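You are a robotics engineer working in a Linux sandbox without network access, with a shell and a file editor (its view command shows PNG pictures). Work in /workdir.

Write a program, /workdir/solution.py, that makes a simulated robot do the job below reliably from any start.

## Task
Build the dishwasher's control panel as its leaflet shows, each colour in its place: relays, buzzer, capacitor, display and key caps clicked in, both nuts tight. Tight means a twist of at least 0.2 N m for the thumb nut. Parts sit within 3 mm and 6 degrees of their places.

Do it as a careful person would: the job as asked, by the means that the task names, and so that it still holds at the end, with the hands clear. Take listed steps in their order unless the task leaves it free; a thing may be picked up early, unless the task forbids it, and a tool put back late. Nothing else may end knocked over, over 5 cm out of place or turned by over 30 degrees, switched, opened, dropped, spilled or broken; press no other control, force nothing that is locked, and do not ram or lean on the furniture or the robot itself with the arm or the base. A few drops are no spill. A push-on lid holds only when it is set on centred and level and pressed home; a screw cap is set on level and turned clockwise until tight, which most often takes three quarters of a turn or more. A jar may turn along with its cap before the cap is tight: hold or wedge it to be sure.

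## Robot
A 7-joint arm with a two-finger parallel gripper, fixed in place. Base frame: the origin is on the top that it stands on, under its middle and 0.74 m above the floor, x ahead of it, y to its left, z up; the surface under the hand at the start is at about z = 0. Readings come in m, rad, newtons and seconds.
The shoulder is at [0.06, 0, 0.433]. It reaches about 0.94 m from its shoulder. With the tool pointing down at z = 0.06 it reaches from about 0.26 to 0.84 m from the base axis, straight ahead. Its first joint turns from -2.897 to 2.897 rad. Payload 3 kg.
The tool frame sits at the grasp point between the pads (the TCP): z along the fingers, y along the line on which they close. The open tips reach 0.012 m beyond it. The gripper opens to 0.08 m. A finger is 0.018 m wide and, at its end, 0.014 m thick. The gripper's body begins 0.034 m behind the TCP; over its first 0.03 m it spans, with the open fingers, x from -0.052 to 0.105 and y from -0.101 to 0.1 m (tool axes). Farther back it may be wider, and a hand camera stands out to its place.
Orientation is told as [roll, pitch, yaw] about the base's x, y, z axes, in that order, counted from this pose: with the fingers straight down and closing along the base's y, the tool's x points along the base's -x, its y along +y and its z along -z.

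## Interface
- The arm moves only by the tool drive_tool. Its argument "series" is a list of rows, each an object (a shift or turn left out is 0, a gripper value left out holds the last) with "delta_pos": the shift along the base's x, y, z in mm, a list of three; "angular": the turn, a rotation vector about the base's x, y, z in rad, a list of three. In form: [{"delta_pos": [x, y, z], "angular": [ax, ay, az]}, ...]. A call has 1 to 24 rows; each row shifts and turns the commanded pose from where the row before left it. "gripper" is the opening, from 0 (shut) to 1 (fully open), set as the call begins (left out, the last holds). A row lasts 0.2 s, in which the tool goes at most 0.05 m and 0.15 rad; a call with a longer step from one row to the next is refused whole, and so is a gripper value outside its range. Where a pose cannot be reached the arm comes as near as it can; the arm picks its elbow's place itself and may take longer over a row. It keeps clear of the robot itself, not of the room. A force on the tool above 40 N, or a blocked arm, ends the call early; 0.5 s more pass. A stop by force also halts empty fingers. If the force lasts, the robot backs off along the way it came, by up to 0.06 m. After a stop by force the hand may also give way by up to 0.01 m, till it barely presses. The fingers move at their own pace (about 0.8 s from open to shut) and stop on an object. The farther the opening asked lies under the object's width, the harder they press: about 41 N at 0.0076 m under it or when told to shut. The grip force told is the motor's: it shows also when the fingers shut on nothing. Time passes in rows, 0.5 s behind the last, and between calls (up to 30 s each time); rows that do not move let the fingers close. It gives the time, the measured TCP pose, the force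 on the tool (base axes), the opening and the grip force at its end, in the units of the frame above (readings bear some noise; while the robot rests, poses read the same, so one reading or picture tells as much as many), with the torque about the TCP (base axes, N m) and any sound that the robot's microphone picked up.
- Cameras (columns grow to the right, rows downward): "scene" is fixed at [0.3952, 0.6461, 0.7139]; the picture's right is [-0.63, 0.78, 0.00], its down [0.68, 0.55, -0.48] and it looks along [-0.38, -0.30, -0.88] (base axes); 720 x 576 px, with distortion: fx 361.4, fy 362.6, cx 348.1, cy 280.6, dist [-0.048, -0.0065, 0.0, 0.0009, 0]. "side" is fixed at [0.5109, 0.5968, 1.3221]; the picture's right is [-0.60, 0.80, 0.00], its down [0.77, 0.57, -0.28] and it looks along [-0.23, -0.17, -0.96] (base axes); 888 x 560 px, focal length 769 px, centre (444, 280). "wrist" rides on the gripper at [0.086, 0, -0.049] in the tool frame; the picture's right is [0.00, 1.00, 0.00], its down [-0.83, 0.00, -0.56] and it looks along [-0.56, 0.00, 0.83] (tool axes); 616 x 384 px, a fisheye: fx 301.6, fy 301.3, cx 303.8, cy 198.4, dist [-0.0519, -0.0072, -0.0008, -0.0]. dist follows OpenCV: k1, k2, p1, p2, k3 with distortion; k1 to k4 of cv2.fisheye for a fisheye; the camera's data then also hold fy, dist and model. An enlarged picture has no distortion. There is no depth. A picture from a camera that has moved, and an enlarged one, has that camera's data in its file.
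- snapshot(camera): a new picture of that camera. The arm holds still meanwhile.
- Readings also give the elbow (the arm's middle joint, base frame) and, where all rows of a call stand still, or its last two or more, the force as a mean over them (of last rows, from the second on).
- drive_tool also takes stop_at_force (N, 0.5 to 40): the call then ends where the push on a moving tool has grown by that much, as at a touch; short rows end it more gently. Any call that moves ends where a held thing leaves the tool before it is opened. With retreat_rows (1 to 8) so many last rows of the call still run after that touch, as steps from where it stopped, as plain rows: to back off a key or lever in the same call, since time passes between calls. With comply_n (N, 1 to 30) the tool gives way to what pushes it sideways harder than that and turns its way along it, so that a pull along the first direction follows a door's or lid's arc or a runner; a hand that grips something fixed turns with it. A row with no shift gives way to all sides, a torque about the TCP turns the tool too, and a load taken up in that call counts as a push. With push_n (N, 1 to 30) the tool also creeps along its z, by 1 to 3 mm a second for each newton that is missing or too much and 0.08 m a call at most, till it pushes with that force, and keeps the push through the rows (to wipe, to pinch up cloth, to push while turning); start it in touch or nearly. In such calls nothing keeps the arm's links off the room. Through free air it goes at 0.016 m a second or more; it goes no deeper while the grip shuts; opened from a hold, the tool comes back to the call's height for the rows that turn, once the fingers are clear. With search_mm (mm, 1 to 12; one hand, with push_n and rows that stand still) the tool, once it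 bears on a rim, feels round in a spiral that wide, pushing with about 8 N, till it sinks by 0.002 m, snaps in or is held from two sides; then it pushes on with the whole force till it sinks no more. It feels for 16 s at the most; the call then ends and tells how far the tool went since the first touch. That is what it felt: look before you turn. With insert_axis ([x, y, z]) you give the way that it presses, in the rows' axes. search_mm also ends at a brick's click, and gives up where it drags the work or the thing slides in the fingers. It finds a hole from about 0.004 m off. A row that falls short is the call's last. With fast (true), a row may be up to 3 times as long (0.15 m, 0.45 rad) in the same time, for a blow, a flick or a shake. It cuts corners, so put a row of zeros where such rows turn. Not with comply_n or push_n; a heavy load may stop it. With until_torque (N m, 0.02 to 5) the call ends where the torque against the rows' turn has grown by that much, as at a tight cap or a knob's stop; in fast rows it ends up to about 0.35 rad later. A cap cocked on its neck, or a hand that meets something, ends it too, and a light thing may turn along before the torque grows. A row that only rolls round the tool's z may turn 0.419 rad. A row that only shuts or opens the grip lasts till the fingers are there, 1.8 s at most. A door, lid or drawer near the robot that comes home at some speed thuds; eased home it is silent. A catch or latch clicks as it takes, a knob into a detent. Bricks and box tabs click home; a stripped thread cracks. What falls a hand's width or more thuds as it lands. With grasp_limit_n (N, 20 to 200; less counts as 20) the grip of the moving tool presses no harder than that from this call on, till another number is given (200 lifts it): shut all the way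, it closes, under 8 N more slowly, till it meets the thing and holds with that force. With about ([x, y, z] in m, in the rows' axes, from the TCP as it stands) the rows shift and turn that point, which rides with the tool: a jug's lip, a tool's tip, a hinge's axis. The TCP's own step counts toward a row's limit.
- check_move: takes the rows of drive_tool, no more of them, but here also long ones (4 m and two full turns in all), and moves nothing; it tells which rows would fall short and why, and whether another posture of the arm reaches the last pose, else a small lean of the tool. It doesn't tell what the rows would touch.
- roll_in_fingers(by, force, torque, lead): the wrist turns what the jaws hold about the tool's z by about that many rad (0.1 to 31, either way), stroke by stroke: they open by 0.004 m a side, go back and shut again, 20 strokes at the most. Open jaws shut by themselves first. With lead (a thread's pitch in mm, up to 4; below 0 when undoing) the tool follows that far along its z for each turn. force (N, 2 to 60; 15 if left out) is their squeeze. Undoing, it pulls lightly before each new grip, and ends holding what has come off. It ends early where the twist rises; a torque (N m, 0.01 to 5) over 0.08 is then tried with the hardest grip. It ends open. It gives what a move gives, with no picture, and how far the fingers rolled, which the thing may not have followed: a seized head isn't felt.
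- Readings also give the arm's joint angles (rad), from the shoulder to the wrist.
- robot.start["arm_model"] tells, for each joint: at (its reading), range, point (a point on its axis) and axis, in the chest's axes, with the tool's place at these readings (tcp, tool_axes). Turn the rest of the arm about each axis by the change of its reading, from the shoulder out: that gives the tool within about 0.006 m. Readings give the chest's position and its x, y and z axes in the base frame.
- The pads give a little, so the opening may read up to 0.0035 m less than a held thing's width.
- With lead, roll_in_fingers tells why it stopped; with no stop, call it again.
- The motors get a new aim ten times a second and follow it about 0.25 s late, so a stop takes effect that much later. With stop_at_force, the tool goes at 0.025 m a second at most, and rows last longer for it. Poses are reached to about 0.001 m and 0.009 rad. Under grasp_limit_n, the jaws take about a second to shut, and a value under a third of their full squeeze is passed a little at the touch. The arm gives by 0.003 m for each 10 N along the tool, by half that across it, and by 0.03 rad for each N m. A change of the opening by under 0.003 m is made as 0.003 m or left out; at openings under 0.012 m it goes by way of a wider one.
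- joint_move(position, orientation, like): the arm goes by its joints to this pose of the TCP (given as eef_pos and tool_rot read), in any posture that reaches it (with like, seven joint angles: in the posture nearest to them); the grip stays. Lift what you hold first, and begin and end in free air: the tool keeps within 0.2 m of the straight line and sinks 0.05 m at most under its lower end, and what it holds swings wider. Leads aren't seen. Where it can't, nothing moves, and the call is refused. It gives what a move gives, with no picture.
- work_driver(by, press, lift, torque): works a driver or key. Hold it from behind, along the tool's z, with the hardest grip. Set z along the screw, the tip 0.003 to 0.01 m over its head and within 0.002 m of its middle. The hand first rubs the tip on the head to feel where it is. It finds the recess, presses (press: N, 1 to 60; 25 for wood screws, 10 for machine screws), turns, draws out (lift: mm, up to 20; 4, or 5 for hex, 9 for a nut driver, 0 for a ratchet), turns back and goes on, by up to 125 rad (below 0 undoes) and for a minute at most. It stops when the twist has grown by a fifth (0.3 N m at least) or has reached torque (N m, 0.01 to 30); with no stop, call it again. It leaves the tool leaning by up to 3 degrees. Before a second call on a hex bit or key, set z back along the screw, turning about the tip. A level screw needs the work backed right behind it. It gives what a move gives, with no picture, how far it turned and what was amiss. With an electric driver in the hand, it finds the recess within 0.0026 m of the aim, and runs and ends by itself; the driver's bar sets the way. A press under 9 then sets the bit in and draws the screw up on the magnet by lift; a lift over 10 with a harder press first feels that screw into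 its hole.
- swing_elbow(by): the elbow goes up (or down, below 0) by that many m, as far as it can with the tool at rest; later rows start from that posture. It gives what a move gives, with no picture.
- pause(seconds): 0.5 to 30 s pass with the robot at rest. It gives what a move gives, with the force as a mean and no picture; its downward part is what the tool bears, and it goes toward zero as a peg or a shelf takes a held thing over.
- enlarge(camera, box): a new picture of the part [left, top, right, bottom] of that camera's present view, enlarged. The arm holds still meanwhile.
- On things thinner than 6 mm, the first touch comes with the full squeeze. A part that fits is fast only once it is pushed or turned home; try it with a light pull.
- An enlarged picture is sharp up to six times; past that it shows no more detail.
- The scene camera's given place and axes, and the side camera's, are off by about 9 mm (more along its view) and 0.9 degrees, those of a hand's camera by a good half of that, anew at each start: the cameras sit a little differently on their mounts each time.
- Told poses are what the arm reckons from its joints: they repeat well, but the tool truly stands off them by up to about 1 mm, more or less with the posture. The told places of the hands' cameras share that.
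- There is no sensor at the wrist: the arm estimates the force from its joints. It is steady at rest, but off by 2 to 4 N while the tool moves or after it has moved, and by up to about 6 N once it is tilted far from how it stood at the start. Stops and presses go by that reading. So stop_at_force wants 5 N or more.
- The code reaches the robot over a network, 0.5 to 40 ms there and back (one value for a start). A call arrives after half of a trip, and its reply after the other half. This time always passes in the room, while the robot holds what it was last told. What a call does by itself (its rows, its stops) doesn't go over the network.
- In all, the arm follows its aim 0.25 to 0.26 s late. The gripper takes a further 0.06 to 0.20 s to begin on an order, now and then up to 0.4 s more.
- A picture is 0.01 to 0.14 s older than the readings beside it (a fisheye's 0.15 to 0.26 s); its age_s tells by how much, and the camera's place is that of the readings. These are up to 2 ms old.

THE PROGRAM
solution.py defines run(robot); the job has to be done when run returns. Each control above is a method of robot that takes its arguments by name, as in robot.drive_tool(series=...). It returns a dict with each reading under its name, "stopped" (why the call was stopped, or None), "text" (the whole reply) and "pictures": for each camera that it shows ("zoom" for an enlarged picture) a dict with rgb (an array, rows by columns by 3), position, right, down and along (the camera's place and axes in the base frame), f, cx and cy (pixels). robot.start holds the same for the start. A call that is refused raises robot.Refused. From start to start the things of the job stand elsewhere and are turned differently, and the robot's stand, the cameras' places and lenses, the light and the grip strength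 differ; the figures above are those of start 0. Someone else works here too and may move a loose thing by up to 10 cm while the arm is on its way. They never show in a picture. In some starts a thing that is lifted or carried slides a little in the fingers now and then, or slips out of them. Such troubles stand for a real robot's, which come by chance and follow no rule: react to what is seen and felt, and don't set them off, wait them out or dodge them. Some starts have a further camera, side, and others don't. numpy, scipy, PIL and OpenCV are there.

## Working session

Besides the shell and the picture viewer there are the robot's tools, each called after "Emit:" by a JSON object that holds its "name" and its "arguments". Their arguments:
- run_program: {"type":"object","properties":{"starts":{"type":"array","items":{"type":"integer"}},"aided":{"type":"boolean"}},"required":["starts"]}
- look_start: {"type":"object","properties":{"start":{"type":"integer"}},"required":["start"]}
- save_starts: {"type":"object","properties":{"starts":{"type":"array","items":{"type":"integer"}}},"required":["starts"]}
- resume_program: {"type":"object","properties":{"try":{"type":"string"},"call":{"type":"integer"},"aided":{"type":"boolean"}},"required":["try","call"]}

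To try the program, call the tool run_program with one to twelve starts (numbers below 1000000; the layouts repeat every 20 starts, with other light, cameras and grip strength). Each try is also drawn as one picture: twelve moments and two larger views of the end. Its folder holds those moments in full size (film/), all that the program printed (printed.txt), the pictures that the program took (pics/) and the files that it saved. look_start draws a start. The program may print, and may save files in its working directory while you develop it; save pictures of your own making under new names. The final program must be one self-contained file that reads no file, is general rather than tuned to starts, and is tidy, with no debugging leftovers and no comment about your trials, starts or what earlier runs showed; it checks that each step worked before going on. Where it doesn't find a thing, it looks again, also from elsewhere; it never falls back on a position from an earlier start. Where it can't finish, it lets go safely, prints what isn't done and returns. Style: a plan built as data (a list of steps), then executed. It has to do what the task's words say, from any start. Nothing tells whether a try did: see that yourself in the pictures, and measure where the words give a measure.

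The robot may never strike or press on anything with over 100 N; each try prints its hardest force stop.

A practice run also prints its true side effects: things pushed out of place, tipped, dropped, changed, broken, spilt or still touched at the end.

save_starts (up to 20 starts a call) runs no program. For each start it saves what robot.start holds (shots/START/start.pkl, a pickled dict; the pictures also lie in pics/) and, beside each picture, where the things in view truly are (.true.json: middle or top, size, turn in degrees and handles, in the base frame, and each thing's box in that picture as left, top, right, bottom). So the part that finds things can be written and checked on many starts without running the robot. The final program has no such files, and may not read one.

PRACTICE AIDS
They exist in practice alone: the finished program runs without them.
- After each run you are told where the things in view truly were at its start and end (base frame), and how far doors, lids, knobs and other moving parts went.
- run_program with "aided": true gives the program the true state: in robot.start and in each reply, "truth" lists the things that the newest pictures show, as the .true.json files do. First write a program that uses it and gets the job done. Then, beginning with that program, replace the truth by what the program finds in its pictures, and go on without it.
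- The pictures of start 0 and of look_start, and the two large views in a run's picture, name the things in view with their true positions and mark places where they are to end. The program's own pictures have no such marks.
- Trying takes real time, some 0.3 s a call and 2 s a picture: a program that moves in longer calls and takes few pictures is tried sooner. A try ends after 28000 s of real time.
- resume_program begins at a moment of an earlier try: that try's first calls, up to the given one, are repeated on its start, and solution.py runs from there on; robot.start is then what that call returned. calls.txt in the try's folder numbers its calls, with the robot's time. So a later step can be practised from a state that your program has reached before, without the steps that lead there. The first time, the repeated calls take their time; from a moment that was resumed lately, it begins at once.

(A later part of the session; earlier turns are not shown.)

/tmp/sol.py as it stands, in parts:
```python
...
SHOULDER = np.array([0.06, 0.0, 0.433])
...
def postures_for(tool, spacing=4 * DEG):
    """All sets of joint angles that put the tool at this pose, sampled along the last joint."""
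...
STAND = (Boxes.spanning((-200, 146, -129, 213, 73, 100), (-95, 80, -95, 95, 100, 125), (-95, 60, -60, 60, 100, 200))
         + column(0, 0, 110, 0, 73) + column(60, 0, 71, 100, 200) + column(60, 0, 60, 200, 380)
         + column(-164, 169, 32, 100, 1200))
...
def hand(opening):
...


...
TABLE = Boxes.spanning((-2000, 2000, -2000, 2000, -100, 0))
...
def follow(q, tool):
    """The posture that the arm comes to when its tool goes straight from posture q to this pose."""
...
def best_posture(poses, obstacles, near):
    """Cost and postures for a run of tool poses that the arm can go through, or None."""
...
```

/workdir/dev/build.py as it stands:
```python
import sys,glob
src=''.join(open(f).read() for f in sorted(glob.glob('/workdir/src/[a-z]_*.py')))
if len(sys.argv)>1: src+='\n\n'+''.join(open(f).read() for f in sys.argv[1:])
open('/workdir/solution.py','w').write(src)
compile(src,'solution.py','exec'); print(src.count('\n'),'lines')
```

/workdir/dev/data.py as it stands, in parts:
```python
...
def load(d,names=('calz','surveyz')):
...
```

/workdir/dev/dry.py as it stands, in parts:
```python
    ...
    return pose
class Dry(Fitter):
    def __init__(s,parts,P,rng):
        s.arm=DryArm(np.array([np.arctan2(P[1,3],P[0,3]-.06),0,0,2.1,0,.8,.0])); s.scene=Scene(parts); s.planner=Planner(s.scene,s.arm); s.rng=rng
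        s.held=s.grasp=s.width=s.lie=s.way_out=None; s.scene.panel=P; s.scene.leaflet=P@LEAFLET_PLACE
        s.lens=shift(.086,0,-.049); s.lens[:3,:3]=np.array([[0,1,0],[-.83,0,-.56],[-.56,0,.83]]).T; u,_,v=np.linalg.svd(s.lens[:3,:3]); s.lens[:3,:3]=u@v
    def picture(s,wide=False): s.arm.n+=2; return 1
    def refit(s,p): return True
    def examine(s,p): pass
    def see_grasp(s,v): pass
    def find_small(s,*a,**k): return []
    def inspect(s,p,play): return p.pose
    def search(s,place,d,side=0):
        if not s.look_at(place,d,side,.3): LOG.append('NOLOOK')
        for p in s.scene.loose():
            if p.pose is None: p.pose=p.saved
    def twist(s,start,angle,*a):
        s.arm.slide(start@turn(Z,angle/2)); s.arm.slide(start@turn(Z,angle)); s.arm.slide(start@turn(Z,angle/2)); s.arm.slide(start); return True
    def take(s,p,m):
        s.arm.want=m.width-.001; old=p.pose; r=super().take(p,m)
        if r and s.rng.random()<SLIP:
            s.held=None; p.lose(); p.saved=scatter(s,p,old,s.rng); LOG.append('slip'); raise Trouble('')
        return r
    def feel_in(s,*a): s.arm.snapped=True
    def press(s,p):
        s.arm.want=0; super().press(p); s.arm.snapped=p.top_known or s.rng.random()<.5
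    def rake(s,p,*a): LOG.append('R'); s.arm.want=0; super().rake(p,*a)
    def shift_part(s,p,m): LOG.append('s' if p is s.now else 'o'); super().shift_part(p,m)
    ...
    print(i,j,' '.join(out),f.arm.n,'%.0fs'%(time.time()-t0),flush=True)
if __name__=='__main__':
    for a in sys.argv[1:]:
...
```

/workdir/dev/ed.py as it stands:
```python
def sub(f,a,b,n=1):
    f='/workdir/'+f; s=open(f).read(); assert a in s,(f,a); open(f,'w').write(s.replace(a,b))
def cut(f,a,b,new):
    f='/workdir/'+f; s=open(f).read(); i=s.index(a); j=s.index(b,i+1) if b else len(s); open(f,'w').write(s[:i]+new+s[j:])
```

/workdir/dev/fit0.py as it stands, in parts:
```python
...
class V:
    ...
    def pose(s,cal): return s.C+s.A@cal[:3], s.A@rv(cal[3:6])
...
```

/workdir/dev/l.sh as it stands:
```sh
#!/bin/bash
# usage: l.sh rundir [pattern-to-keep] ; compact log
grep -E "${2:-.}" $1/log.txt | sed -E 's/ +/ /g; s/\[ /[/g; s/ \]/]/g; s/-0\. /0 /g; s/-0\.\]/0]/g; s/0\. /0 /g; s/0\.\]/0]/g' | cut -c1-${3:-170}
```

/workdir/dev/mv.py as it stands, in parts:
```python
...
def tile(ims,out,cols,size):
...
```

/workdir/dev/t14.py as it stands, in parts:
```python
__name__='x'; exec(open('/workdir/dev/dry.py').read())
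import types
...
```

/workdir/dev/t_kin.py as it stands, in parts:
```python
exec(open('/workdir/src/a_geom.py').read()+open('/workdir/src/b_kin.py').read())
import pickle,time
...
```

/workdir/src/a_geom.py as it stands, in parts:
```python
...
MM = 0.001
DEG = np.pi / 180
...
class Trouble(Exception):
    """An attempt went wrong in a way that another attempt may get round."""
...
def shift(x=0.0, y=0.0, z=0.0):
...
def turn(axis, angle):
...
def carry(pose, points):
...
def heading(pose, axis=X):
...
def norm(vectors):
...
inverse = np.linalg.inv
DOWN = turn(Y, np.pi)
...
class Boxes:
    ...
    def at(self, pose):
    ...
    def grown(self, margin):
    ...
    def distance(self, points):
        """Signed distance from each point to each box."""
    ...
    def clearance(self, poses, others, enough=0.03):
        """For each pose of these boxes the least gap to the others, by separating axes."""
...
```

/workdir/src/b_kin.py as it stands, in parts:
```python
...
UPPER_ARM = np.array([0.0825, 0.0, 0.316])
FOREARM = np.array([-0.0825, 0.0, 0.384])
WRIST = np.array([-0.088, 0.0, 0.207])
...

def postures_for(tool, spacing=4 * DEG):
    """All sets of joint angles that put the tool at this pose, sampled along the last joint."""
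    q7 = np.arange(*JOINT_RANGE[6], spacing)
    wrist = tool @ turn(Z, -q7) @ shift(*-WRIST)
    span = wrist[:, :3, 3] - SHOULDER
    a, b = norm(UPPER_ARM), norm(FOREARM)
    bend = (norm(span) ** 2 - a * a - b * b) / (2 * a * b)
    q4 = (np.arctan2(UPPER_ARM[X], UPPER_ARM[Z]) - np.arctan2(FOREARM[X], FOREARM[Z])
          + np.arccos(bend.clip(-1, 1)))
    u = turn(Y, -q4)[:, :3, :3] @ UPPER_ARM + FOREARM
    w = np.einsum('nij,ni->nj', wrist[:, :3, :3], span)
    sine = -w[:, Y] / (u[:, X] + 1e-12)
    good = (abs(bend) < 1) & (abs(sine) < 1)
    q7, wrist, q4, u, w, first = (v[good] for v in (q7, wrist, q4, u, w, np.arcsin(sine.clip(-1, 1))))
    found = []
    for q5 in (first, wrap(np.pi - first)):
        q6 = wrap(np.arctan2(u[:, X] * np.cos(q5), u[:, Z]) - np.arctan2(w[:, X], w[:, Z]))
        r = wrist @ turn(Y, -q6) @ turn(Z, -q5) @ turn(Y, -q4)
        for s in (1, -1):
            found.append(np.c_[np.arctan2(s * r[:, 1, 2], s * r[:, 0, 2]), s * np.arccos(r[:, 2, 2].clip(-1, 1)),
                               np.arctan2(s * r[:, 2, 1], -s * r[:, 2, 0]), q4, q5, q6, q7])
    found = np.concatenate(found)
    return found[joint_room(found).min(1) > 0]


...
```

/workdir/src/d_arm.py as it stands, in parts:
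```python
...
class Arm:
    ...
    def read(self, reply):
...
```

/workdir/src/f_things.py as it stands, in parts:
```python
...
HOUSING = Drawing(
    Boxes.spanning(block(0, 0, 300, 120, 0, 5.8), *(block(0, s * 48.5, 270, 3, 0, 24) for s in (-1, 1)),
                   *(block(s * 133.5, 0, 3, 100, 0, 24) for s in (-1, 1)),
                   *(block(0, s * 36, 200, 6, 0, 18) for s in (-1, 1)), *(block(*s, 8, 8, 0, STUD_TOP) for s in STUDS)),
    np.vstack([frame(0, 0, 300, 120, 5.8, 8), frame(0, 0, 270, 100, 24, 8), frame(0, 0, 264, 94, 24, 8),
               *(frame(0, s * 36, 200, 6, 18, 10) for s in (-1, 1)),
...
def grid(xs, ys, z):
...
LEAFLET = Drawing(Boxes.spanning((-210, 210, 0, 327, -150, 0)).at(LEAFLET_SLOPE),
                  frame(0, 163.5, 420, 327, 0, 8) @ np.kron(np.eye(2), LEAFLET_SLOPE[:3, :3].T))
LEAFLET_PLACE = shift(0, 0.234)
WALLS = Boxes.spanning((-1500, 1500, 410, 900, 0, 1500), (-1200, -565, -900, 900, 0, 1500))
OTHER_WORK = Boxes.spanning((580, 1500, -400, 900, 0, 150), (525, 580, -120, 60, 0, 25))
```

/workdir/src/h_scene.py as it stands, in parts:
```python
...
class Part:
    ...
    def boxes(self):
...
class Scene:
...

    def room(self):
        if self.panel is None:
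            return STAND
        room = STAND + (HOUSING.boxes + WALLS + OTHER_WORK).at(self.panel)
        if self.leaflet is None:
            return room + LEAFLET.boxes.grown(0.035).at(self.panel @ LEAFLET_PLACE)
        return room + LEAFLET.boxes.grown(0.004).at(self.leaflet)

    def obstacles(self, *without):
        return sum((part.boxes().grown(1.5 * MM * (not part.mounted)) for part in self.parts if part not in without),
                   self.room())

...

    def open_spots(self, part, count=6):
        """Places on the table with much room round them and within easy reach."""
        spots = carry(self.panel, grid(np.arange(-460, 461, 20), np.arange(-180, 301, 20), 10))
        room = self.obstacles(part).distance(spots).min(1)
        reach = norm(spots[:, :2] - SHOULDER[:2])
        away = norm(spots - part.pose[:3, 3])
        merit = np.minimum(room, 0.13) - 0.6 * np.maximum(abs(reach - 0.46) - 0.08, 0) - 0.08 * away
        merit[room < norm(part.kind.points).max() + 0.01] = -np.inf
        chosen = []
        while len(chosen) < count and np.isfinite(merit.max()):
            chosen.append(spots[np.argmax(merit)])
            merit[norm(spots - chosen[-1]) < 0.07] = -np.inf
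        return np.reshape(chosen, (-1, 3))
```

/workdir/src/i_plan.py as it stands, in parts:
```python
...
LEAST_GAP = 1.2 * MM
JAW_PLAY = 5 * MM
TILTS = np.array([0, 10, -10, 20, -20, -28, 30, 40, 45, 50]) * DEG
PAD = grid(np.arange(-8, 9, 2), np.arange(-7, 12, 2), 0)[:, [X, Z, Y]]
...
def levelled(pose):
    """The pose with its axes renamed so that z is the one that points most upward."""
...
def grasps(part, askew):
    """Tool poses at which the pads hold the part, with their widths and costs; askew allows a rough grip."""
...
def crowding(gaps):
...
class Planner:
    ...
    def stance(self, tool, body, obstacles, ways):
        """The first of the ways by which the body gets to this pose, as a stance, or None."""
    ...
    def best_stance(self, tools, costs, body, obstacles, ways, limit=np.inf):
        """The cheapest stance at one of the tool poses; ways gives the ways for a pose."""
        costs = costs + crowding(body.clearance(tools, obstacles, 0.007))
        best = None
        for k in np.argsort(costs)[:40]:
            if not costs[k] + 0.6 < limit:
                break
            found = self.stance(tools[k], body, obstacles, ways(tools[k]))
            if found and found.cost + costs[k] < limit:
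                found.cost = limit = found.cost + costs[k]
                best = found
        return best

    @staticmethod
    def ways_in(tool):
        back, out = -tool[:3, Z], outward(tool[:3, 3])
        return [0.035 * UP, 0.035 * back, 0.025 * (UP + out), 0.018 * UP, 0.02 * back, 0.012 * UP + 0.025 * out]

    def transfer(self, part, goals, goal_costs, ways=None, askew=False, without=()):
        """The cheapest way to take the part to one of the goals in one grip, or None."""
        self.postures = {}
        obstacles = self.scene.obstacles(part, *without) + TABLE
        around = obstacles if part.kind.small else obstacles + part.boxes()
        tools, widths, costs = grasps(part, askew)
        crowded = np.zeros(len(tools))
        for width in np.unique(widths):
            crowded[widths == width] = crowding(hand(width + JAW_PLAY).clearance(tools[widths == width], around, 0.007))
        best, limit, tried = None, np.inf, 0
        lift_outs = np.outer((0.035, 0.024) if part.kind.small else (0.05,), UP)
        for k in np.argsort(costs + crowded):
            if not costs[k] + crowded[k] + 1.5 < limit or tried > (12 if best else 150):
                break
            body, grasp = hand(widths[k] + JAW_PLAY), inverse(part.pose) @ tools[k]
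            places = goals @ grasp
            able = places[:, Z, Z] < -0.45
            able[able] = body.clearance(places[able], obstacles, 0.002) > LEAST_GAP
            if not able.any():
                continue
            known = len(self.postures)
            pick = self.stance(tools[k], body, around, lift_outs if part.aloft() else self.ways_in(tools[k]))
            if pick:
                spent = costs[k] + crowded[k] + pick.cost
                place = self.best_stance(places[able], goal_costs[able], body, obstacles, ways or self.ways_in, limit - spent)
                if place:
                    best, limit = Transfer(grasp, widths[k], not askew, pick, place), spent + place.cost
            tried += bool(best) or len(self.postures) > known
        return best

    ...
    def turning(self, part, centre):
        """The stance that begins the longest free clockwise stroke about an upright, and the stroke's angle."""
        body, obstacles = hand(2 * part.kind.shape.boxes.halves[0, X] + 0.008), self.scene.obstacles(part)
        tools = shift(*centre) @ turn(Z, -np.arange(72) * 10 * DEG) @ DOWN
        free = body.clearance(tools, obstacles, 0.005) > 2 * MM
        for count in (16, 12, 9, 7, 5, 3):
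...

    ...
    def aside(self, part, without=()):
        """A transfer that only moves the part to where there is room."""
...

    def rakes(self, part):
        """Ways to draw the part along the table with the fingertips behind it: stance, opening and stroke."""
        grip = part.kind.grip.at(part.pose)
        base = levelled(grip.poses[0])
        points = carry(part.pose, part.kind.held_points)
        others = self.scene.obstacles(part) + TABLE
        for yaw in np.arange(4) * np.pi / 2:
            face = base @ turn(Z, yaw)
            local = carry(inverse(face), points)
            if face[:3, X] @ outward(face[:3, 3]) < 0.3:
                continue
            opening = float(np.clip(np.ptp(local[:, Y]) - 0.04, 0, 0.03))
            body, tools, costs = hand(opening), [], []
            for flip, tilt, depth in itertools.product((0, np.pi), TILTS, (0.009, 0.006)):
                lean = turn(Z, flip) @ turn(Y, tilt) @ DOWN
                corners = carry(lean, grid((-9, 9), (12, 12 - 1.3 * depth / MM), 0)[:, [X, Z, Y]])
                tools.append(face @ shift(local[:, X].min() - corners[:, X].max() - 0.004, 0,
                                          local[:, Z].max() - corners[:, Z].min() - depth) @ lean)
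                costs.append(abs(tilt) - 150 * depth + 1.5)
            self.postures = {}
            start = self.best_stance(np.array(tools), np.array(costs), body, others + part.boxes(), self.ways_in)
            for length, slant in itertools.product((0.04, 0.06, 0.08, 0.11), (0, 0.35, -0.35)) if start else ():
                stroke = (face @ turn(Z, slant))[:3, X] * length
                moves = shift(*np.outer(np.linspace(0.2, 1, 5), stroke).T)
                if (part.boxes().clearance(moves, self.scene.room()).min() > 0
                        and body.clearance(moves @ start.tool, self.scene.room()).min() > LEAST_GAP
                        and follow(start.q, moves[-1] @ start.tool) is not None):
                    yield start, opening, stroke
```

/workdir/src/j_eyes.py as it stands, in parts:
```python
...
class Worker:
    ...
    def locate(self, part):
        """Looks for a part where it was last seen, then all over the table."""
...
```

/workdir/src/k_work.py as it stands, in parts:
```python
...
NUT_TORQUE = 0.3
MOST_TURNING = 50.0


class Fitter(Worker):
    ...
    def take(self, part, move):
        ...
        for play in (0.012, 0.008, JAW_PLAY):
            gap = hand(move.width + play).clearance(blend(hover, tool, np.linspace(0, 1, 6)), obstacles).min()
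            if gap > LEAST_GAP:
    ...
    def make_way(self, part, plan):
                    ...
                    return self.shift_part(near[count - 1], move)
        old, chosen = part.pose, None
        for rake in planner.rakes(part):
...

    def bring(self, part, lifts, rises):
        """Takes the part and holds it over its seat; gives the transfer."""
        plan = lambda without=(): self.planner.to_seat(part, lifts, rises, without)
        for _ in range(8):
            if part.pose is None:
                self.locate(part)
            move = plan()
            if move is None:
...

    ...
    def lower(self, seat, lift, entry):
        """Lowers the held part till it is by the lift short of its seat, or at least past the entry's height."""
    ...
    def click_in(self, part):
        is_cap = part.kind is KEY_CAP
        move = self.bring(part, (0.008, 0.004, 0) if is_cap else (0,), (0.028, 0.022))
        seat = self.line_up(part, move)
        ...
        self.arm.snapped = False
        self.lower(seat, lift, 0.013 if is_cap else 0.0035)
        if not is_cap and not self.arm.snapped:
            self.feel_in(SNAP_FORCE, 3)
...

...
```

```bash
cd /workdir && PYTHONPATH=dev python3 - <<'E'
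from ed import *
cut('src/i_plan.py','    def rakes(self, part):',None,'''    def rakes(self, part):
        """Ways to draw the part along the table with a fingertip behind it: cost, stance, opening and stroke."""
        base = levelled(part.kind.grip.at(part.pose).poses[0])
        points = carry(part.pose, part.kind.held_points)
        room, obstacles = self.scene.room(), self.scene.obstacles() + TABLE
        small = part.kind.small
        for yaw in np.arange(0, 360, 22.5 if small else 90):
            face = base @ turn(Z, yaw * DEG)
            strokes = []
            for length, slant in itertools.product((0.04, 0.06, 0.08, 0.11), (0,) if small else (0, 0.35, -0.35)):
                moves = shift(*np.outer(np.linspace(0, length, 6), (face @ turn(Z, slant))[:3, X]).T)
                ease = self.scene.ease((moves @ base)[[0, -1], :3, 3], STAND + self.scene.stand_up())
                if ease[1] > ease[0] + 0.008 and part.boxes().clearance(moves[1:], room).min() > 0:
                    strokes.append((abs(slant) + 25 * length - 15 * (ease[1] - ease[0]), moves))
            local = carry(inverse(face), points)
            both = np.clip(np.ptp(local[:, Y]) / 2 / MM - 20, 0, 15)
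            for opening, sides in ((2 * both, (-both - 14, both + 14)), (80, (40, 54)), (80, (-54, -40))) if strokes else ():
                body, tools, costs = hand(opening * MM), [], []
                for quarter, tilt, depth in itertools.product(range(4), TILTS, (9, 6)):
                    lean = turn(Z, quarter * np.pi / 2) @ turn(Y, tilt) @ DOWN
                    tip = carry(lean, np.vstack([grid((-9, 9), sides, z) for z in (12, 12 - 1.3 * depth)]))
                    tools.append(face @ shift(local[:, X].min() - tip[:, X].max() - 4 * MM, -tip[:, Y].mean(),
                                              local[:, Z].max() - tip[:, Z].min() - depth * MM) @ lean)
                    costs.append(abs(tilt) + (9 - depth) * 0.15 + 0.5 * (quarter % 2) + opening / 80)
                self.postures = {}
                start = self.best_stance(np.array(tools), np.array(costs), body, obstacles, self.ways_in)
                for cost, moves in strokes if start else ():
                    if (body.clearance(moves @ start.tool, room).min() > LEAST_GAP
                            and follow(start.q, moves[-1] @ start.tool) is not None):
                        yield start.cost + cost, start, opening * MM, moves[-1, :3, 3]
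''')
cut('src/h_scene.py','    def room(self):','    def obstacles(self','''    def stand_up(self):
        """The leaflet, which stands behind the housing."""
        if self.leaflet is None:
            return LEAFLET.boxes.grown(0.035).at(self.panel @ LEAFLET_PLACE)
        return LEAFLET.boxes.grown(0.004).at(self.leaflet)

    def room(self):
        if self.panel is None:
            return STAND
        return STAND + (HOUSING.boxes + WALLS + OTHER_WORK).at(self.panel) + self.stand_up()

''')
cut('src/h_scene.py','    def open_spots(self','        chosen = []','''    @staticmethod
    def ease(spots, obstacles):
        """High for places with much room round them and within easy reach."""
        reach = norm(spots[:, :2] - SHOULDER[:2])
        return np.minimum(obstacles.distance(spots).min(1), 0.13) - 0.6 * np.maximum(abs(reach - 0.46) - 0.08, 0)

    def open_spots(self, part, count=6):
        spots = carry(self.panel, grid(np.arange(-460, 461, 20), np.arange(-180, 301, 20), 10))
        obstacles = self.obstacles(part)
        merit = self.ease(spots, obstacles) - 0.08 * norm(spots - part.pose[:3, 3])
        merit[obstacles.distance(spots).min(1) < norm(part.kind.points).max() + 0.01] = -np.inf
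''')
cut('src/k_work.py','        old, chosen = part.pose, None','    def bring(self','''        rakes = [rake[1:] for rake in sorted(planner.rakes(part), key=lambda rake: rake[0])]
        if not rakes:
            raise Trouble(f'there is no way to take the {part.name}')
        old, chosen = part.pose, rakes[0]
        for rake in rakes[:12]:
            part.pose = shift(*0.8 * rake[2]) @ old
            works = plan(near) or planner.aside(part, near)
            part.pose = old
            if works:
                chosen = rake
                break
        swept = shift(*np.outer(np.linspace(0, 1, 6), chosen[2]).T)
        for other in near:
            move = part.boxes().clearance(swept, other.boxes()).min() < 0.002 and planner.aside(other)
            if move:
                return self.shift_part(other, move)
        return self.rake(part, *chosen)

''')
E
python3 dev/build.py; export OMP_NUM_THREADS=1 OPENBLAS_NUM_THREADS=1; (python3 dev/dry.py 0 2 4 5 9 > /tmp/d1.txt 2>&1 &  python3 dev/dry.py 16 10 15 18 > /tmp/d2.txt 2>&1; wait); cat /tmp/d1.txt /tmp/d2.txt
```

```text
1849 lines
0 None fascia:R yellowC:ssss 621 19s
2 None redC:s[UN:back_off 4]ss[UN:back_off 4] greenC:ssss 632 16s
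4 None fascia:oR right nut:[UN:screw_on 7][UN:screw_on 7] purpleC:s[UN:press 4]ss[UN:press 4] greenC:s[UN:back_off 4]ss[UN:back_off 4] 631 21s
5 None circuit board:[UN:back_off 4] capacitor:[!there is no way to take][!there is no way to take][!there is no way to take][!there is no way to take][!there is no way to take][!there is no way to(38s) FAIL [162. 200.   7.] 83 40s
9 None fascia:oR yellowC:sss[UN:back_off 4] 692 17s
16 None capacitor:[!there is no way to take][!there is no way to take][!there is no way to take][!there is no way to take][!there is no way to take][!there is no way to(36s) FAIL [535. 679.   7.] 85 38s
10 None left nut:[UN:back_off 7] redC:sss[UN:back_off 6] purpleC:ssss 612 16s
15 None fascia:[!there is no free way] 503 16s
18 None right nut:[UN:screw_on 4] yellowC:ssss 615 21s
```

```bash
cd /workdir && cat > /tmp/a.py <<'E'
src=open('/workdir/dev/dry.py').read().replace("if __name__=='__main__':","if 0:"); exec(src)
import types
for i in (5,16):
  sc,q,k=pickle.load(open(f'/tmp/fail_{i}_None.pkl','rb')); part=sc.parts[k]; print(i,part.pose[:3,3],heading(part.pose,Z)/DEG)
  obstacles=sc.obstacles()+TABLE; base=levelled(part.pose); points=carry(part.pose,part.kind.points); room=sc.room()
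  for yaw in np.arange(0,360,22.5):
    face=base@turn(Z,yaw*DEG); moves=shift(*np.outer(np.linspace(0,.06,6),face[:3,X]).T)
    e=sc.ease((moves@base)[[0,-1],:3,3],STAND+sc.stand_up()); local=carry(inverse(face),points)
    if e[1]<e[0]+.008: continue
    o=[]
    for opening,sides in ((0,(-14,14)),(80,(40,54)),(80,(-54,-40))):
        body,tools,tag=hand(opening*MM),[],[]
        for quarter,tilt,depth in itertools.product(range(4),TILTS,(9,6)):
            lean = turn(Z, quarter * np.pi / 2) @ turn(Y, tilt) @ DOWN
            tip = carry(lean, np.vstack([grid((-9, 9), sides, z) for z in (12, 12 - 1.3 * depth)]))
            tools.append(face @ shift(local[:, X].min() - tip[:, X].max() - 4 * MM, -tip[:, Y].mean(), local[:, Z].max() - tip[:, Z].min() - depth * MM) @ lean); tag.append((quarter,round(tilt/DEG),depth))
        tools=np.array(tools); g=body.clearance(tools,obstacles); ok=np.nonzero(g>LEAST_GAP)[0]
        r=[j for j in ok if len(postures_for(tools[j]))]; b=[j for j in r if best_posture([shift(z=.018)@tools[j],tools[j]],obstacles,q)]
        o.append('%.1f/%d/%d/%d%s'%(g.max()*1000,len(ok),len(r),len(b),[tag[j] for j in (b or r)[:1]]))
    print(round(heading(face)/DEG),'%.1f'%(part.boxes().clearance(moves[1:],room).min()*1000),o)
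E
python3 /tmp/a.py
```

```text
5 [0.16 0.2  0.01] -140.0
-50 -13.4 ['-0.8/0/0/0[]', '-2.9/0/0/0[]', '2.5/3/3/3[(1, 30, 9)]']
-27 -14.0 ['-0.1/0/0/0[]', '-10.3/0/0/0[]', '2.4/3/3/3[(1, 40, 9)]']
-5 -11.7 ['-0.5/0/0/0[]', '-6.5/0/0/0[]', '0.8/0/0/0[]']
18 -13.8 ['-3.7/0/0/0[]', '-9.7/0/0/0[]', '-2.3/0/0/0[]']
40 -13.6 ['-5.2/0/0/0[]', '-12.5/0/0/0[]', '-0.4/0/0/0[]']
63 -10.2 ['-8.2/0/0/0[]', '-12.5/0/0/0[]', '-2.8/0/0/0[]']
85 2.2 ['0.8/0/0/0[]', '0.8/0/0/0[]', '0.8/0/0/0[]']
108 11.1 ['0.8/0/0/0[]', '1.5/2/2/2[(3, 30, 9)]', '0.8/0/0/0[]']
130 15.2 ['-11.1/0/0/0[]', '-12.5/0/0/0[]', '-0.8/0/0/0[]']
16 [0.53 0.68 0.01] -6.0000000000000036
61 30.0 ['1.5/10/0/0[]', '1.7/14/0/0[]', '1.7/7/0/0[]']
84 30.0 ['2.5/8/3/3[(1, 45, 6)]', '2.6/11/0/0[]', '2.6/8/0/0[]']
106 30.0 ['1.5/3/0/0[]', '1.7/4/0/0[]', '1.5/2/0/0[]']
129 30.0 ['0.9/0/0/0[]', '0.8/0/0/0[]', '0.3/0/0/0[]']
152 30.0 ['0.1/0/0/0[]', '1.5/6/0/0[]', '1.5/7/0/0[]']
174 30.0 ['-14.2/0/0/0[]', '2.5/12/0/0[]', '2.6/20/0/0[]']
-164 30.0 ['-4.1/0/0/0[]', '1.5/10/0/0[]', '1.6/14/0/0[]']
```

```bash
cd /workdir && python3 - <<'E'
import sys,cv2,json; sys.path.insert(0,'dev'); from mv import tile
ims=[]
for i in (5,16):
    for c in ('scene','side','wrist'):
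        try: T=json.load(open(f'shots/{i}/pics/000_{c}.true.json'))['things']
        except: continue
        t=[t for t in T if 'capac' in t['name']]
        print(i,c,t, [t for t in T if 'leaflet' in t['name']])
        if c!='wrist' or t: ims.append(cv2.imread(f'shots/{i}/pics/000_{c}.png')[:,:,::-1])
tile(ims,'pics/m1.png',2,760)
E
```

```text
5 scene [{'name': 'brown capacitor', 'centre': [0.162, 0.2, 0.007], 'size': [0.014, 0.014, 0.021], 'yaw': -140.0, 'tilt': 90, 'foot_top_z': [0.0, 0.014], 'box': [252, 274, 262, 282]}] []
5 side [{'name': 'brown capacitor', 'centre': [0.162, 0.2, 0.007], 'size': [0.014, 0.014, 0.021], 'yaw': -140.0, 'tilt': 90, 'foot_top_z': [0.0, 0.014], 'box': [431, 225, 439, 238]}] []
5 wrist [{'name': 'brown capacitor', 'centre': [0.162, 0.2, 0.007], 'size': [0.014, 0.014, 0.021], 'yaw': -140.0, 'tilt': 90, 'foot_top_z': [0.0, 0.014], 'box': [128, 111, 147, 132]}] []
16 scene [{'name': 'brown capacitor', 'centre': [0.535, 0.679, 0.007], 'size': [0.014, 0.014, 0.021], 'yaw': -6.0, 'tilt': 90, 'foot_top_z': [0.0, 0.014], 'box': [344, 604, 360, 622]}] []
16 side [{'name': 'brown capacitor', 'centre': [0.535, 0.679, 0.007], 'size': [0.014, 0.014, 0.021], 'yaw': -6.0, 'tilt': 90, 'foot_top_z': [0.0, 0.014]}] []
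16 wrist [{'name': 'brown capacitor', 'centre': [0.535, 0.679, 0.007], 'size': [0.014, 0.014, 0.021], 'yaw': -6.0, 'tilt': 90, 'foot_top_z': [0.0, 0.014], 'box': [406, 331, 414, 339]}] []
```

View /workdir/pics/m1.png

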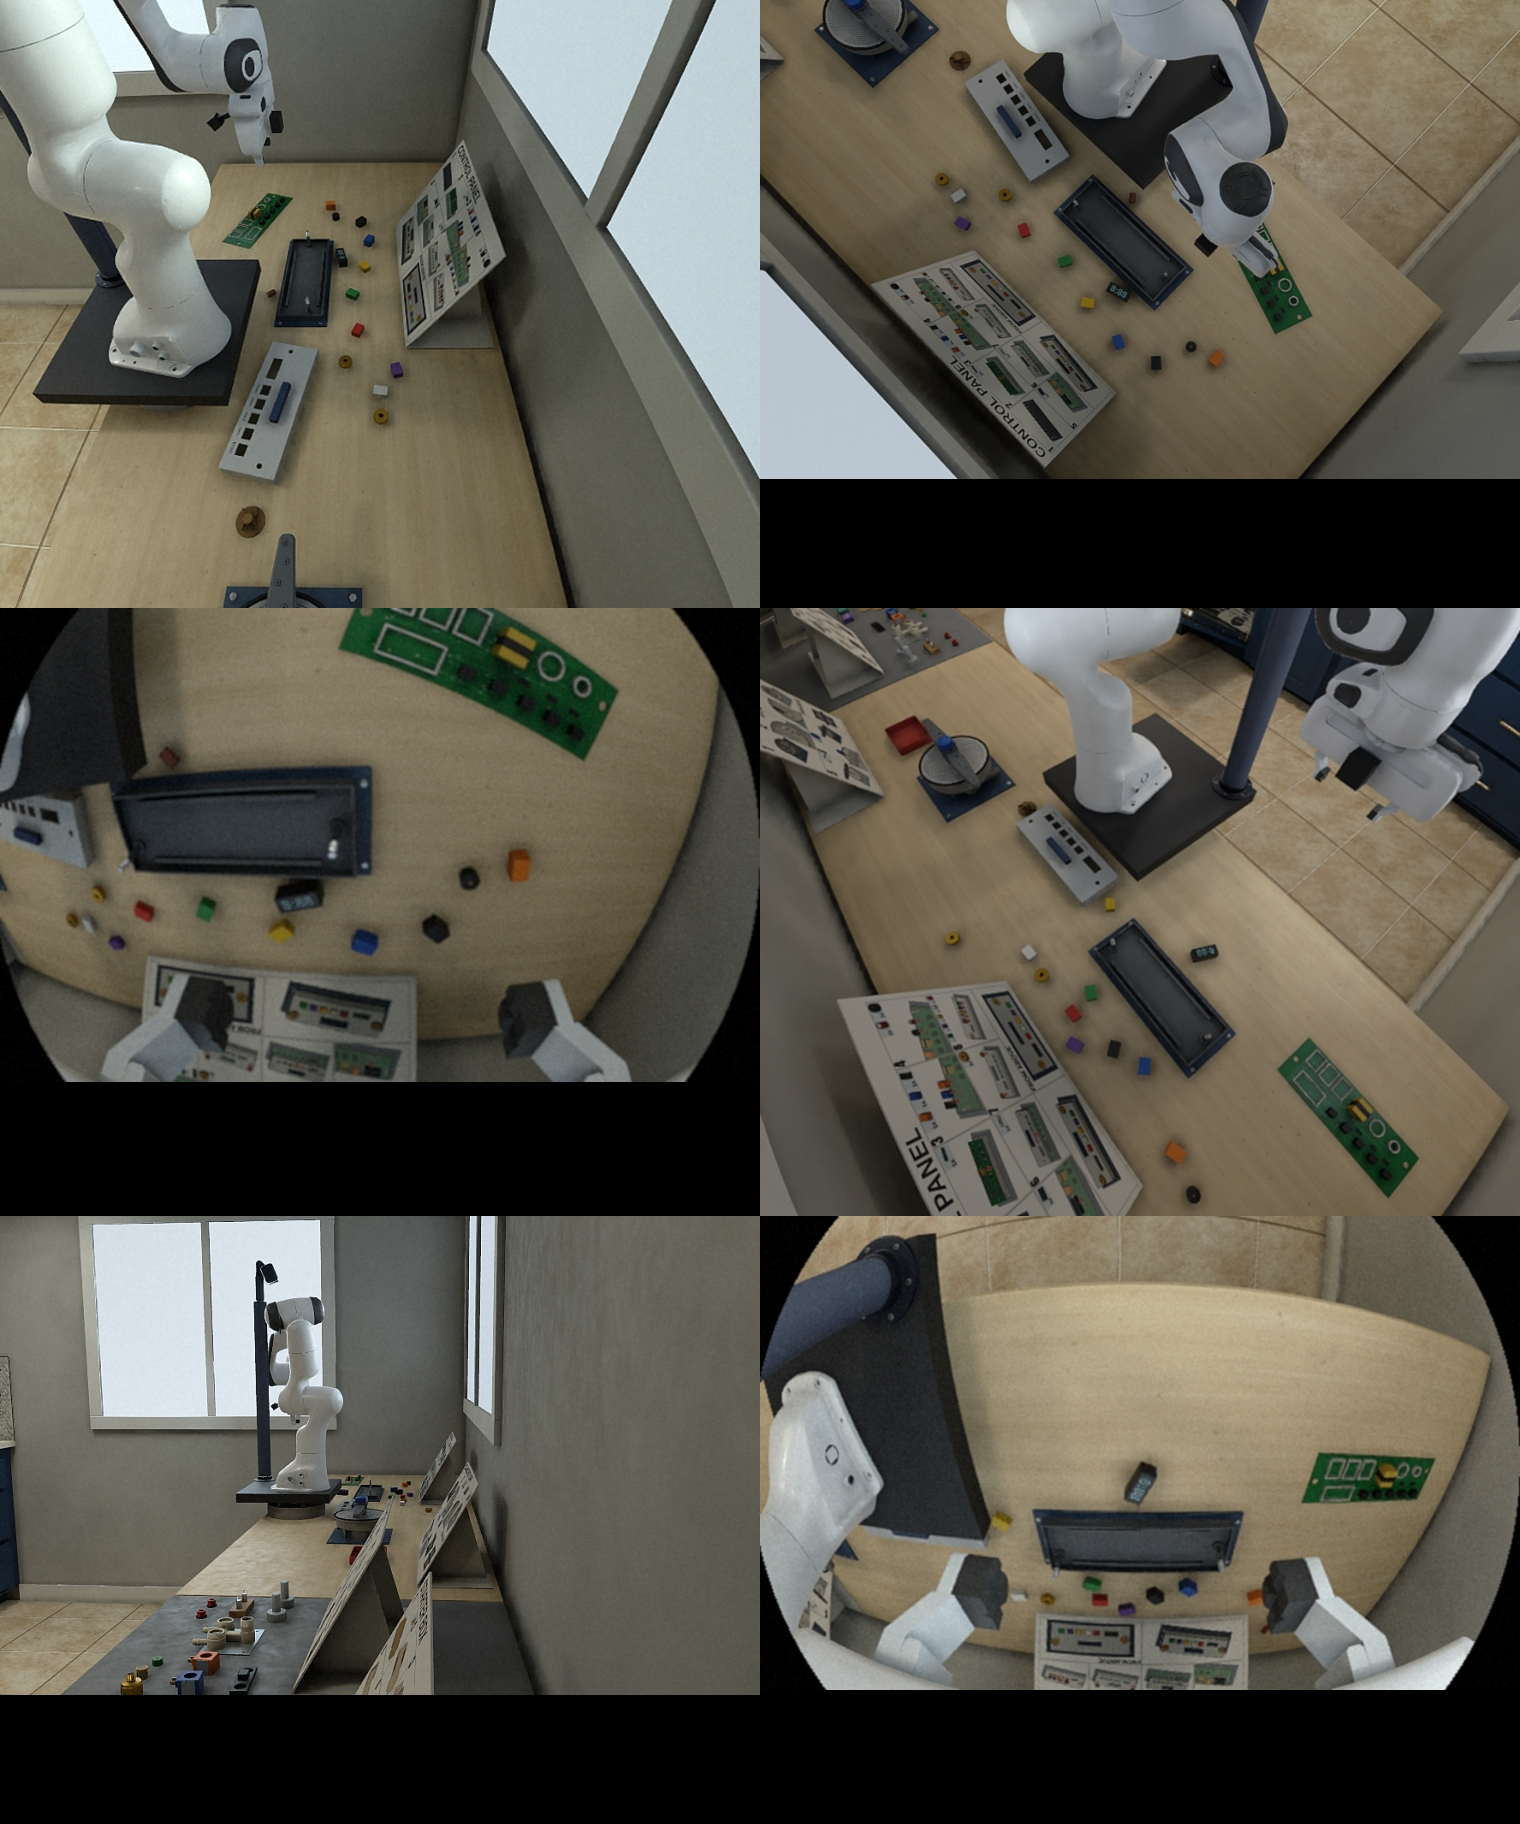

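```bash
cd /workdir && dev/l.sh runs/022_start1 'survey|grip|PRINT' 150 | head -14; cat > /tmp/a.py <<'E'
src=open('/workdir/dev/dry.py').read().replace("if __name__=='__main__':","if 0:"); exec(src)
sc,q,k=pickle.load(open('/tmp/fail_11_None.pkl','rb')); p=sc.parts[k]
print('corner',carry(inverse(sc.panel),np.array([[.146,-.129,0]]))*1000)
seat=sc.panel@p.seat; p.pose=seat
obs=sc.obstacles(p)+TABLE
TILTS=np.arange(-30,66,5)*DEG
tools,widths,costs=grasps(p,False)
T=tools[widths>.025]; body=hand(.028+JAW_PLAY)
g=body.clearance(T,obs)
for j in np.argsort(-g)[:12]:
    t=T[j]; G=np.array([[body[[a]].clearance(t[None],obs[[b]])[0] for b in range(len(obs.poses))] for a in range(len(body.poses))])
    o=np.argsort(G.ravel())[:4]
    print(round(heading(inverse(sc.panel)@t)/DEG),round(np.degrees(np.arctan2(t[Z,X],-t[Z,Z]))),((inverse(seat)@t)[:3,3]*1000).round(1),[(int(x//G.shape[1]),int(x%G.shape[1]),round(G.ravel()[x]*1000,1)) for x in o], best_posture([shift(z=.022)@t,t],obs,q) is not None)
print([(b,(inverse(sc.panel)@obs.poses[b])[:3,3].round(3).tolist()) for b in (0,33,34,35,36,37,38,45,46,47)])
E
python3 /tmp/a.py
```

```text
c25 survey [171.6 -170.7 -0.3] -135 [3.6 0.5 3.9]mm [-0.2 0.5 0.2]deg [] 52s
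c36 grip circuit board 0.0258 0.026 [-0.2 -1.2 0.4]mm [0.2 0 0.1]deg
c60 grip black relay 0.0194 0.02 [0.2 0.2 0]mm [-0.1 0.1 0.1]deg
c82 grip blue relay 0.0272 0.028 [0.4 0.2 0.1]mm [0.2 0 0]deg
c98 grip blue relay 0.0272 0.028 [0.2 0 -0.2]mm [0.3 -0.1 -0.2]deg
c131 grip blue relay 0.027 0.028 [-0.2 0.1 0.2]mm [0 0 0]deg
c167 grip blue relay 0.0274 0.028 [0.2 0.1 -0.3]mm [0.2 -0.1 0.2]deg
c190 grip orange relay 0.027 0.028 [0 0.4 -0.2]mm [0.1 -0.2 -0.2]deg
c212 grip buzzer 0.0206 0.02195 [0.6 -0.3 -0.3]mm [0 0 0.1]deg
c238 grip capacitor 0.0123 0.014 [-0.2 -0.5 0.5]mm [-0.1 -0.1 -0.1]deg
c262 grip capacitor 0.0128 0.014 [-0.2 -0.3 0.4]mm [0 0.2 -0.1]deg
c284 grip capacitor 0.0125 0.01397 [-0.5 0.1 0.5]mm [0 0 -0.2]deg
c309 grip display 0.0221 0.022 [0.5 -0.3 0.4]mm [-0.3 0.1 0.1]deg
c328 grip display 0.0493 0.05 [0.7 -0.5 0.5]mm [-0.2 -0.2 0.1]deg
corner [[-13.56 -41.76   0.  ]]
0 45 [-12.5   0.   11.5] [(8, 26, np.float64(0.9)), (6, 0, np.float64(1.0)), (0, 36, np.float64(1.1)), (9, 26, np.float64(2.0))] True
0 45 [-12.5   0.   10. ] [(0, 36, np.float64(-0.2)), (8, 26, np.float64(-0.2)), (0, 35, np.float64(0.7)), (3, 35, np.float64(0.7))] True
0 45 [-10.   0.  13.] [(6, 0, np.float64(-0.7)), (7, 0, np.float64(0.8)), (9, 44, np.float64(1.3)), (9, 26, np.float64(2.0))] True
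0 45 [-10.    0.   11.5] [(6, 0, np.float64(-0.7)), (9, 44, np.float64(0.3)), (7, 0, np.float64(0.8)), (9, 26, np.float64(2.0))] True
0 45 [-10.    0.   14.5] [(6, 0, np.float64(-0.7)), (7, 0, np.float64(0.8)), (9, 26, np.float64(2.0)), (9, 44, np.float64(2.4))] True
0 45 [-10.   0.  10.] [(9, 44, np.float64(-0.8)), (6, 0, np.float64(-0.7)), (0, 35, np.float64(0.7)), (3, 35, np.float64(0.7))] True
0 45 [-12.5   0.    8.5] [(8, 26, np.float64(-1.2)), (0, 36, np.float64(-1.0)), (9, 44, np.float64(-0.1)), (0, 35, np.float64(-0.0))] True
0 40 [-12.5   0.    7. ] [(6, 0, np.float64(-1.3)), (0, 36, np.float64(-1.0)), (3, 21, np.float64(-1.0)), (7, 0, np.float64(-0.4))] True
0 40 [-12.5   0.    8.5] [(6, 0, np.float64(-1.3)), (0, 36, np.float64(-1.0)), (7, 0, np.float64(-0.4)), (0, 35, np.float64(-0.0))] True
0 40 [-12.5   0.   13. ] [(6, 0, np.float64(-1.3)), (7, 0, np.float64(-0.4)), (9, 26, np.float64(2.0)), (0, 36, np.float64(2.4))] True
0 40 [-12.5   0.   10. ] [(6, 0, np.float64(-1.3)), (0, 36, np.float64(-0.6)), (7, 0, np.float64(-0.4)), (0, 35, np.float64(0.5))] True
0 40 [-12.5   0.   11.5] [(6, 0, np.float64(-1.3)), (7, 0, np.float64(-0.4)), (0, 36, np.float64(0.9)), (9, 26, np.float64(2.0))] True
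[(0, [-0.016, -0.285, 0.086]), (33, [0.0, -0.0, 0.019]), (34, [0.004, 0.017, 0.03]), (35, [-0.064, 0.021, 0.022]), (36, [-0.072, -0.022, 0.022]), (37, [0.046, 0.021, 0.022]), (38, [0.083, 0.021, 0.023]), (45, [-0.064, 0.021, 0.031]), (46, [-0.08, 0.167, 0.008]), (47, [-0.186, 0.095, 0.007])]
```

```bash
cd /workdir && PYTHONPATH=dev python3 - <<'E'
from ed import *
cut('src/i_plan.py','    def rakes(self, part):',None,'''    def rakes(self, part, count=2500):
        """Ways to draw the part along the table with a fingertip behind it, the best first: stance, opening, stroke."""
        base, small = levelled(part.kind.grip.at(part.pose).poses[0]), part.kind.small
        room, obstacles = self.scene.room(), self.scene.obstacles() + TABLE
        yaw, slant, length, quarter, tilt, depth = self.chance.uniform(
            (0, -0.35, 0.03, 0, TILTS.min(), 0.005), (4, 0.35, 0.11, 4, TILTS.max(), 0.01), (count, 6)).T
        faces = base @ turn(Z, (yaw if small else np.floor(yaw)) * np.pi / 2)
        strokes = (faces @ turn(Z, slant))[:, :3, X] * length[:, None]
        eases = self.scene.ease(base[:3, 3] + np.vstack([np.zeros(3), strokes]), STAND + self.scene.stand_up())
        gains = eases[1:] - eases[0]
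        leans = turn(Z, np.floor(quarter) * np.pi / 2) @ turn(Y, tilt) @ DOWN
        local = carry(inverse(faces), carry(part.pose, part.kind.held_points))
        costs = abs(tilt) + abs(slant) + 25 * length - 15 * gains - 150 * depth + 0.5 * (quarter % 2 > 1)
        both = 0 if small else 15
        found = []
        for opening, sides in ((2 * both, (-both - 14, both + 14)), (80, (40, 54)), (80, (-54, -40))):
            tips = carry(leans, np.vstack([grid((-9, 9), sides, z) for z in (12, 2)]))
            tools = faces @ shift(local[..., X].min(1) - tips[..., X].max(1) - 4 * MM, -tips[..., Y].mean(1),
                                  local[..., Z].max(1) - tips[..., Z].min(1) - depth) @ leans
            able, body = np.nonzero((gains > 0.008) & within_reach(tools))[0], self.body(opening * MM)
            for share in np.linspace(0, 1, 6):
                moves = shift(*share * strokes[able].T)
                able = able[(body.clearance(moves @ tools[able], room if share else obstacles, 0.002) > LEAST_GAP)
                            & (part.kind.grip.at(part.pose).clearance(moves, room, 0.002) > -0.002 * (share < 0.3))
                            & (small or part.boxes().clearance(moves, room, 0.002) > -0.002)]
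            found += [(costs[k] + opening / 80, tools[k], opening * MM, strokes[k]) for k in able]
        self.postures = {}
        for _, tool, opening, stroke in sorted(found, key=lambda rake: rake[0])[:150]:
            start = self.stance(tool, self.body(opening), obstacles, self.ways_in(tool))
            if start and follow(start.q, shift(*stroke) @ tool) is not None:
                yield start, opening, stroke
''')
sub('src/i_plan.py','''                            & (part.kind.grip.at(part.pose).clearance(moves, room, 0.002) > -0.002 * (share < 0.3))
                            & (small or part.boxes().clearance(moves, room, 0.002) > -0.002)]''','''                            & (part.boxes().clearance(moves, room, 0.002) > -0.001)]''')
sub('src/i_plan.py','''        self.postures = {}

    def is_barred''','''        self.postures = {}
        self.daring = 0.0
        self.chance = np.random.default_rng(0)

    def body(self, opening):
        """The hand, taken as slimmer than its boxes when nothing else has worked."""
        return hand(opening).grown(-self.daring)

    def is_barred''')
sub('src/i_plan.py','hand(width + JAW_PLAY)','self.body(width + JAW_PLAY)')
sub('src/i_plan.py','hand(widths[k] + JAW_PLAY)','self.body(widths[k] + JAW_PLAY)')
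sub('src/i_plan.py','hand(2 * part.kind','self.body(2 * part.kind')
sub('src/i_plan.py','-28, 30, 40, 45, 50])','-28, 30, 40, 45, 50, 55])')
sub('src/i_plan.py','''        costs = costs + crowding(body.clearance(tools, obstacles, 0.007))
''','''        costs = np.where(within_reach(tools), costs + crowding(body.clearance(tools, obstacles, 0.007)), np.inf)
''')
sub('src/i_plan.py','''        crowded = np.zeros(len(tools))
''','''        crowded = np.where(within_reach(tools), 0, np.inf)
''')
sub('src/i_plan.py','crowded[widths == width] = crowding','crowded[widths == width] += crowding')
sub('src/b_kin.py','''def postures_for(''','''def within_reach(tools):
    """Which of the tool poses the stretched arm gets to."""
    x, y, z = np.moveaxis(carry(inverse(tools), SHOULDER[None])[..., 0, :], -1, 0)
    return np.hypot(np.hypot(x, y) - abs(WRIST[X]), z + WRIST[Z]) < norm(UPPER_ARM) + norm(FOREARM) - 0.004


def postures_for(''')
cut('src/k_work.py','        rakes = [rake[1:]','        swept =','''        old, chosen = part.pose, None
        for rake in list(itertools.islice(planner.rakes(part), 12)):
            part.pose = shift(*0.8 * rake[2]) @ old
            works = plan(near) or planner.aside(part, near)
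            part.pose, chosen = old, rake if works or not chosen else chosen
            if works:
                break
        if chosen is None:
            return None
''')
sub('src/k_work.py','''        for _ in range(8):
            if part.pose is None:
                self.locate(part)
''','''        for daring in DARINGS:
            self.planner.daring = daring
            if part.pose is None:
                self.locate(part)
''')
sub('src/k_work.py','MOST_TURNING = 50.0\n','MOST_TURNING = 50.0\nDARINGS = np.array([0, 0, 0, 0, 0, 0.7, 0.7, 1.4, 1.4, 2, 2]) * MM\n')
sub('src/k_work.py','gap = hand(move.width + play)','gap = self.planner.body(move.width + play)')
sub('src/k_work.py','if is_cap else (0,), (0.028','if is_cap else (0, 0.003), (0.028')
sub('src/k_work.py','if not is_cap and not self.arm.snapped:','if not is_cap and lift < 0.001 and not self.arm.snapped:')
sub('src/k_work.py','''        self.lower(seat, lift, 0.013 if is_cap else 0.0035)''','''        self.lower(seat, lift, 0.013 if is_cap else 0.0038)''')
sub('dev/dry.py',"class Dry(Fitter):","""_route=route
def route(*a):
    r=_route(*a)
    if r is None: pickle.dump(a,open('/tmp/route_%d.pkl'%len(glob.glob('/tmp/route_*')),'wb'))
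    return r
class Dry(Fitter):""")
E
rm -f /tmp/route_*; python3 dev/build.py; export OMP_NUM_THREADS=1 OPENBLAS_NUM_THREADS=1; (python3 dev/dry.py 0 1 4 5 9 8 > /tmp/d1.txt 2>&1 &  python3 dev/dry.py 16 11 15 19 > /tmp/d2.txt 2>&1; wait); cat /tmp/d1.txt /tmp/d2.txt | sed 's/\[UN:[a-z_ 0-9]*\]/u/g'; ls /tmp/route_*
```

```text
1861 lines
0 None fascia:R yellowC:ssss greenC:ssss 716 28s
1 None whiteC:ssss 688 23s
4 None fascia:oR right nut:uu purpleC:sussu greenC:sussu 876 33s
5 None circuit board:u capacitor:Rss fascia:R redC:su 688 27s
9 None fascia:oR yellowC:sssu 849 26s
8 None capacitor:sus redC:ss[!there is no free way][!there is no free way][!there is no free way][!there is no free way][!there is no free way]ss purpleC:ssss 683 28s
16 None capacitor:[! could not be brought to its seat][! could not be brought to its seat][! could not be brought to its seat][! could not be brought to its seat][! cou(268s) FAIL [535. 679.   7.] 106 271s
11 None orange relay:sssss whiteC:ssss purpleC:ssss 756 41s
15 None fascia:[!there is no free way][!there is no free way] left nut:u purpleC:sssss 723 33s
19 None fascia:[!there is no free way] yellowC:ssss purpleC:su 763 30s
/tmp/route_0.pkl
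/tmp/route_1.pkl
/tmp/route_2.pkl
/tmp/route_3.pkl
/tmp/route_4.pkl
/tmp/route_5.pkl
/tmp/route_6.pkl
/tmp/route_7.pkl
```

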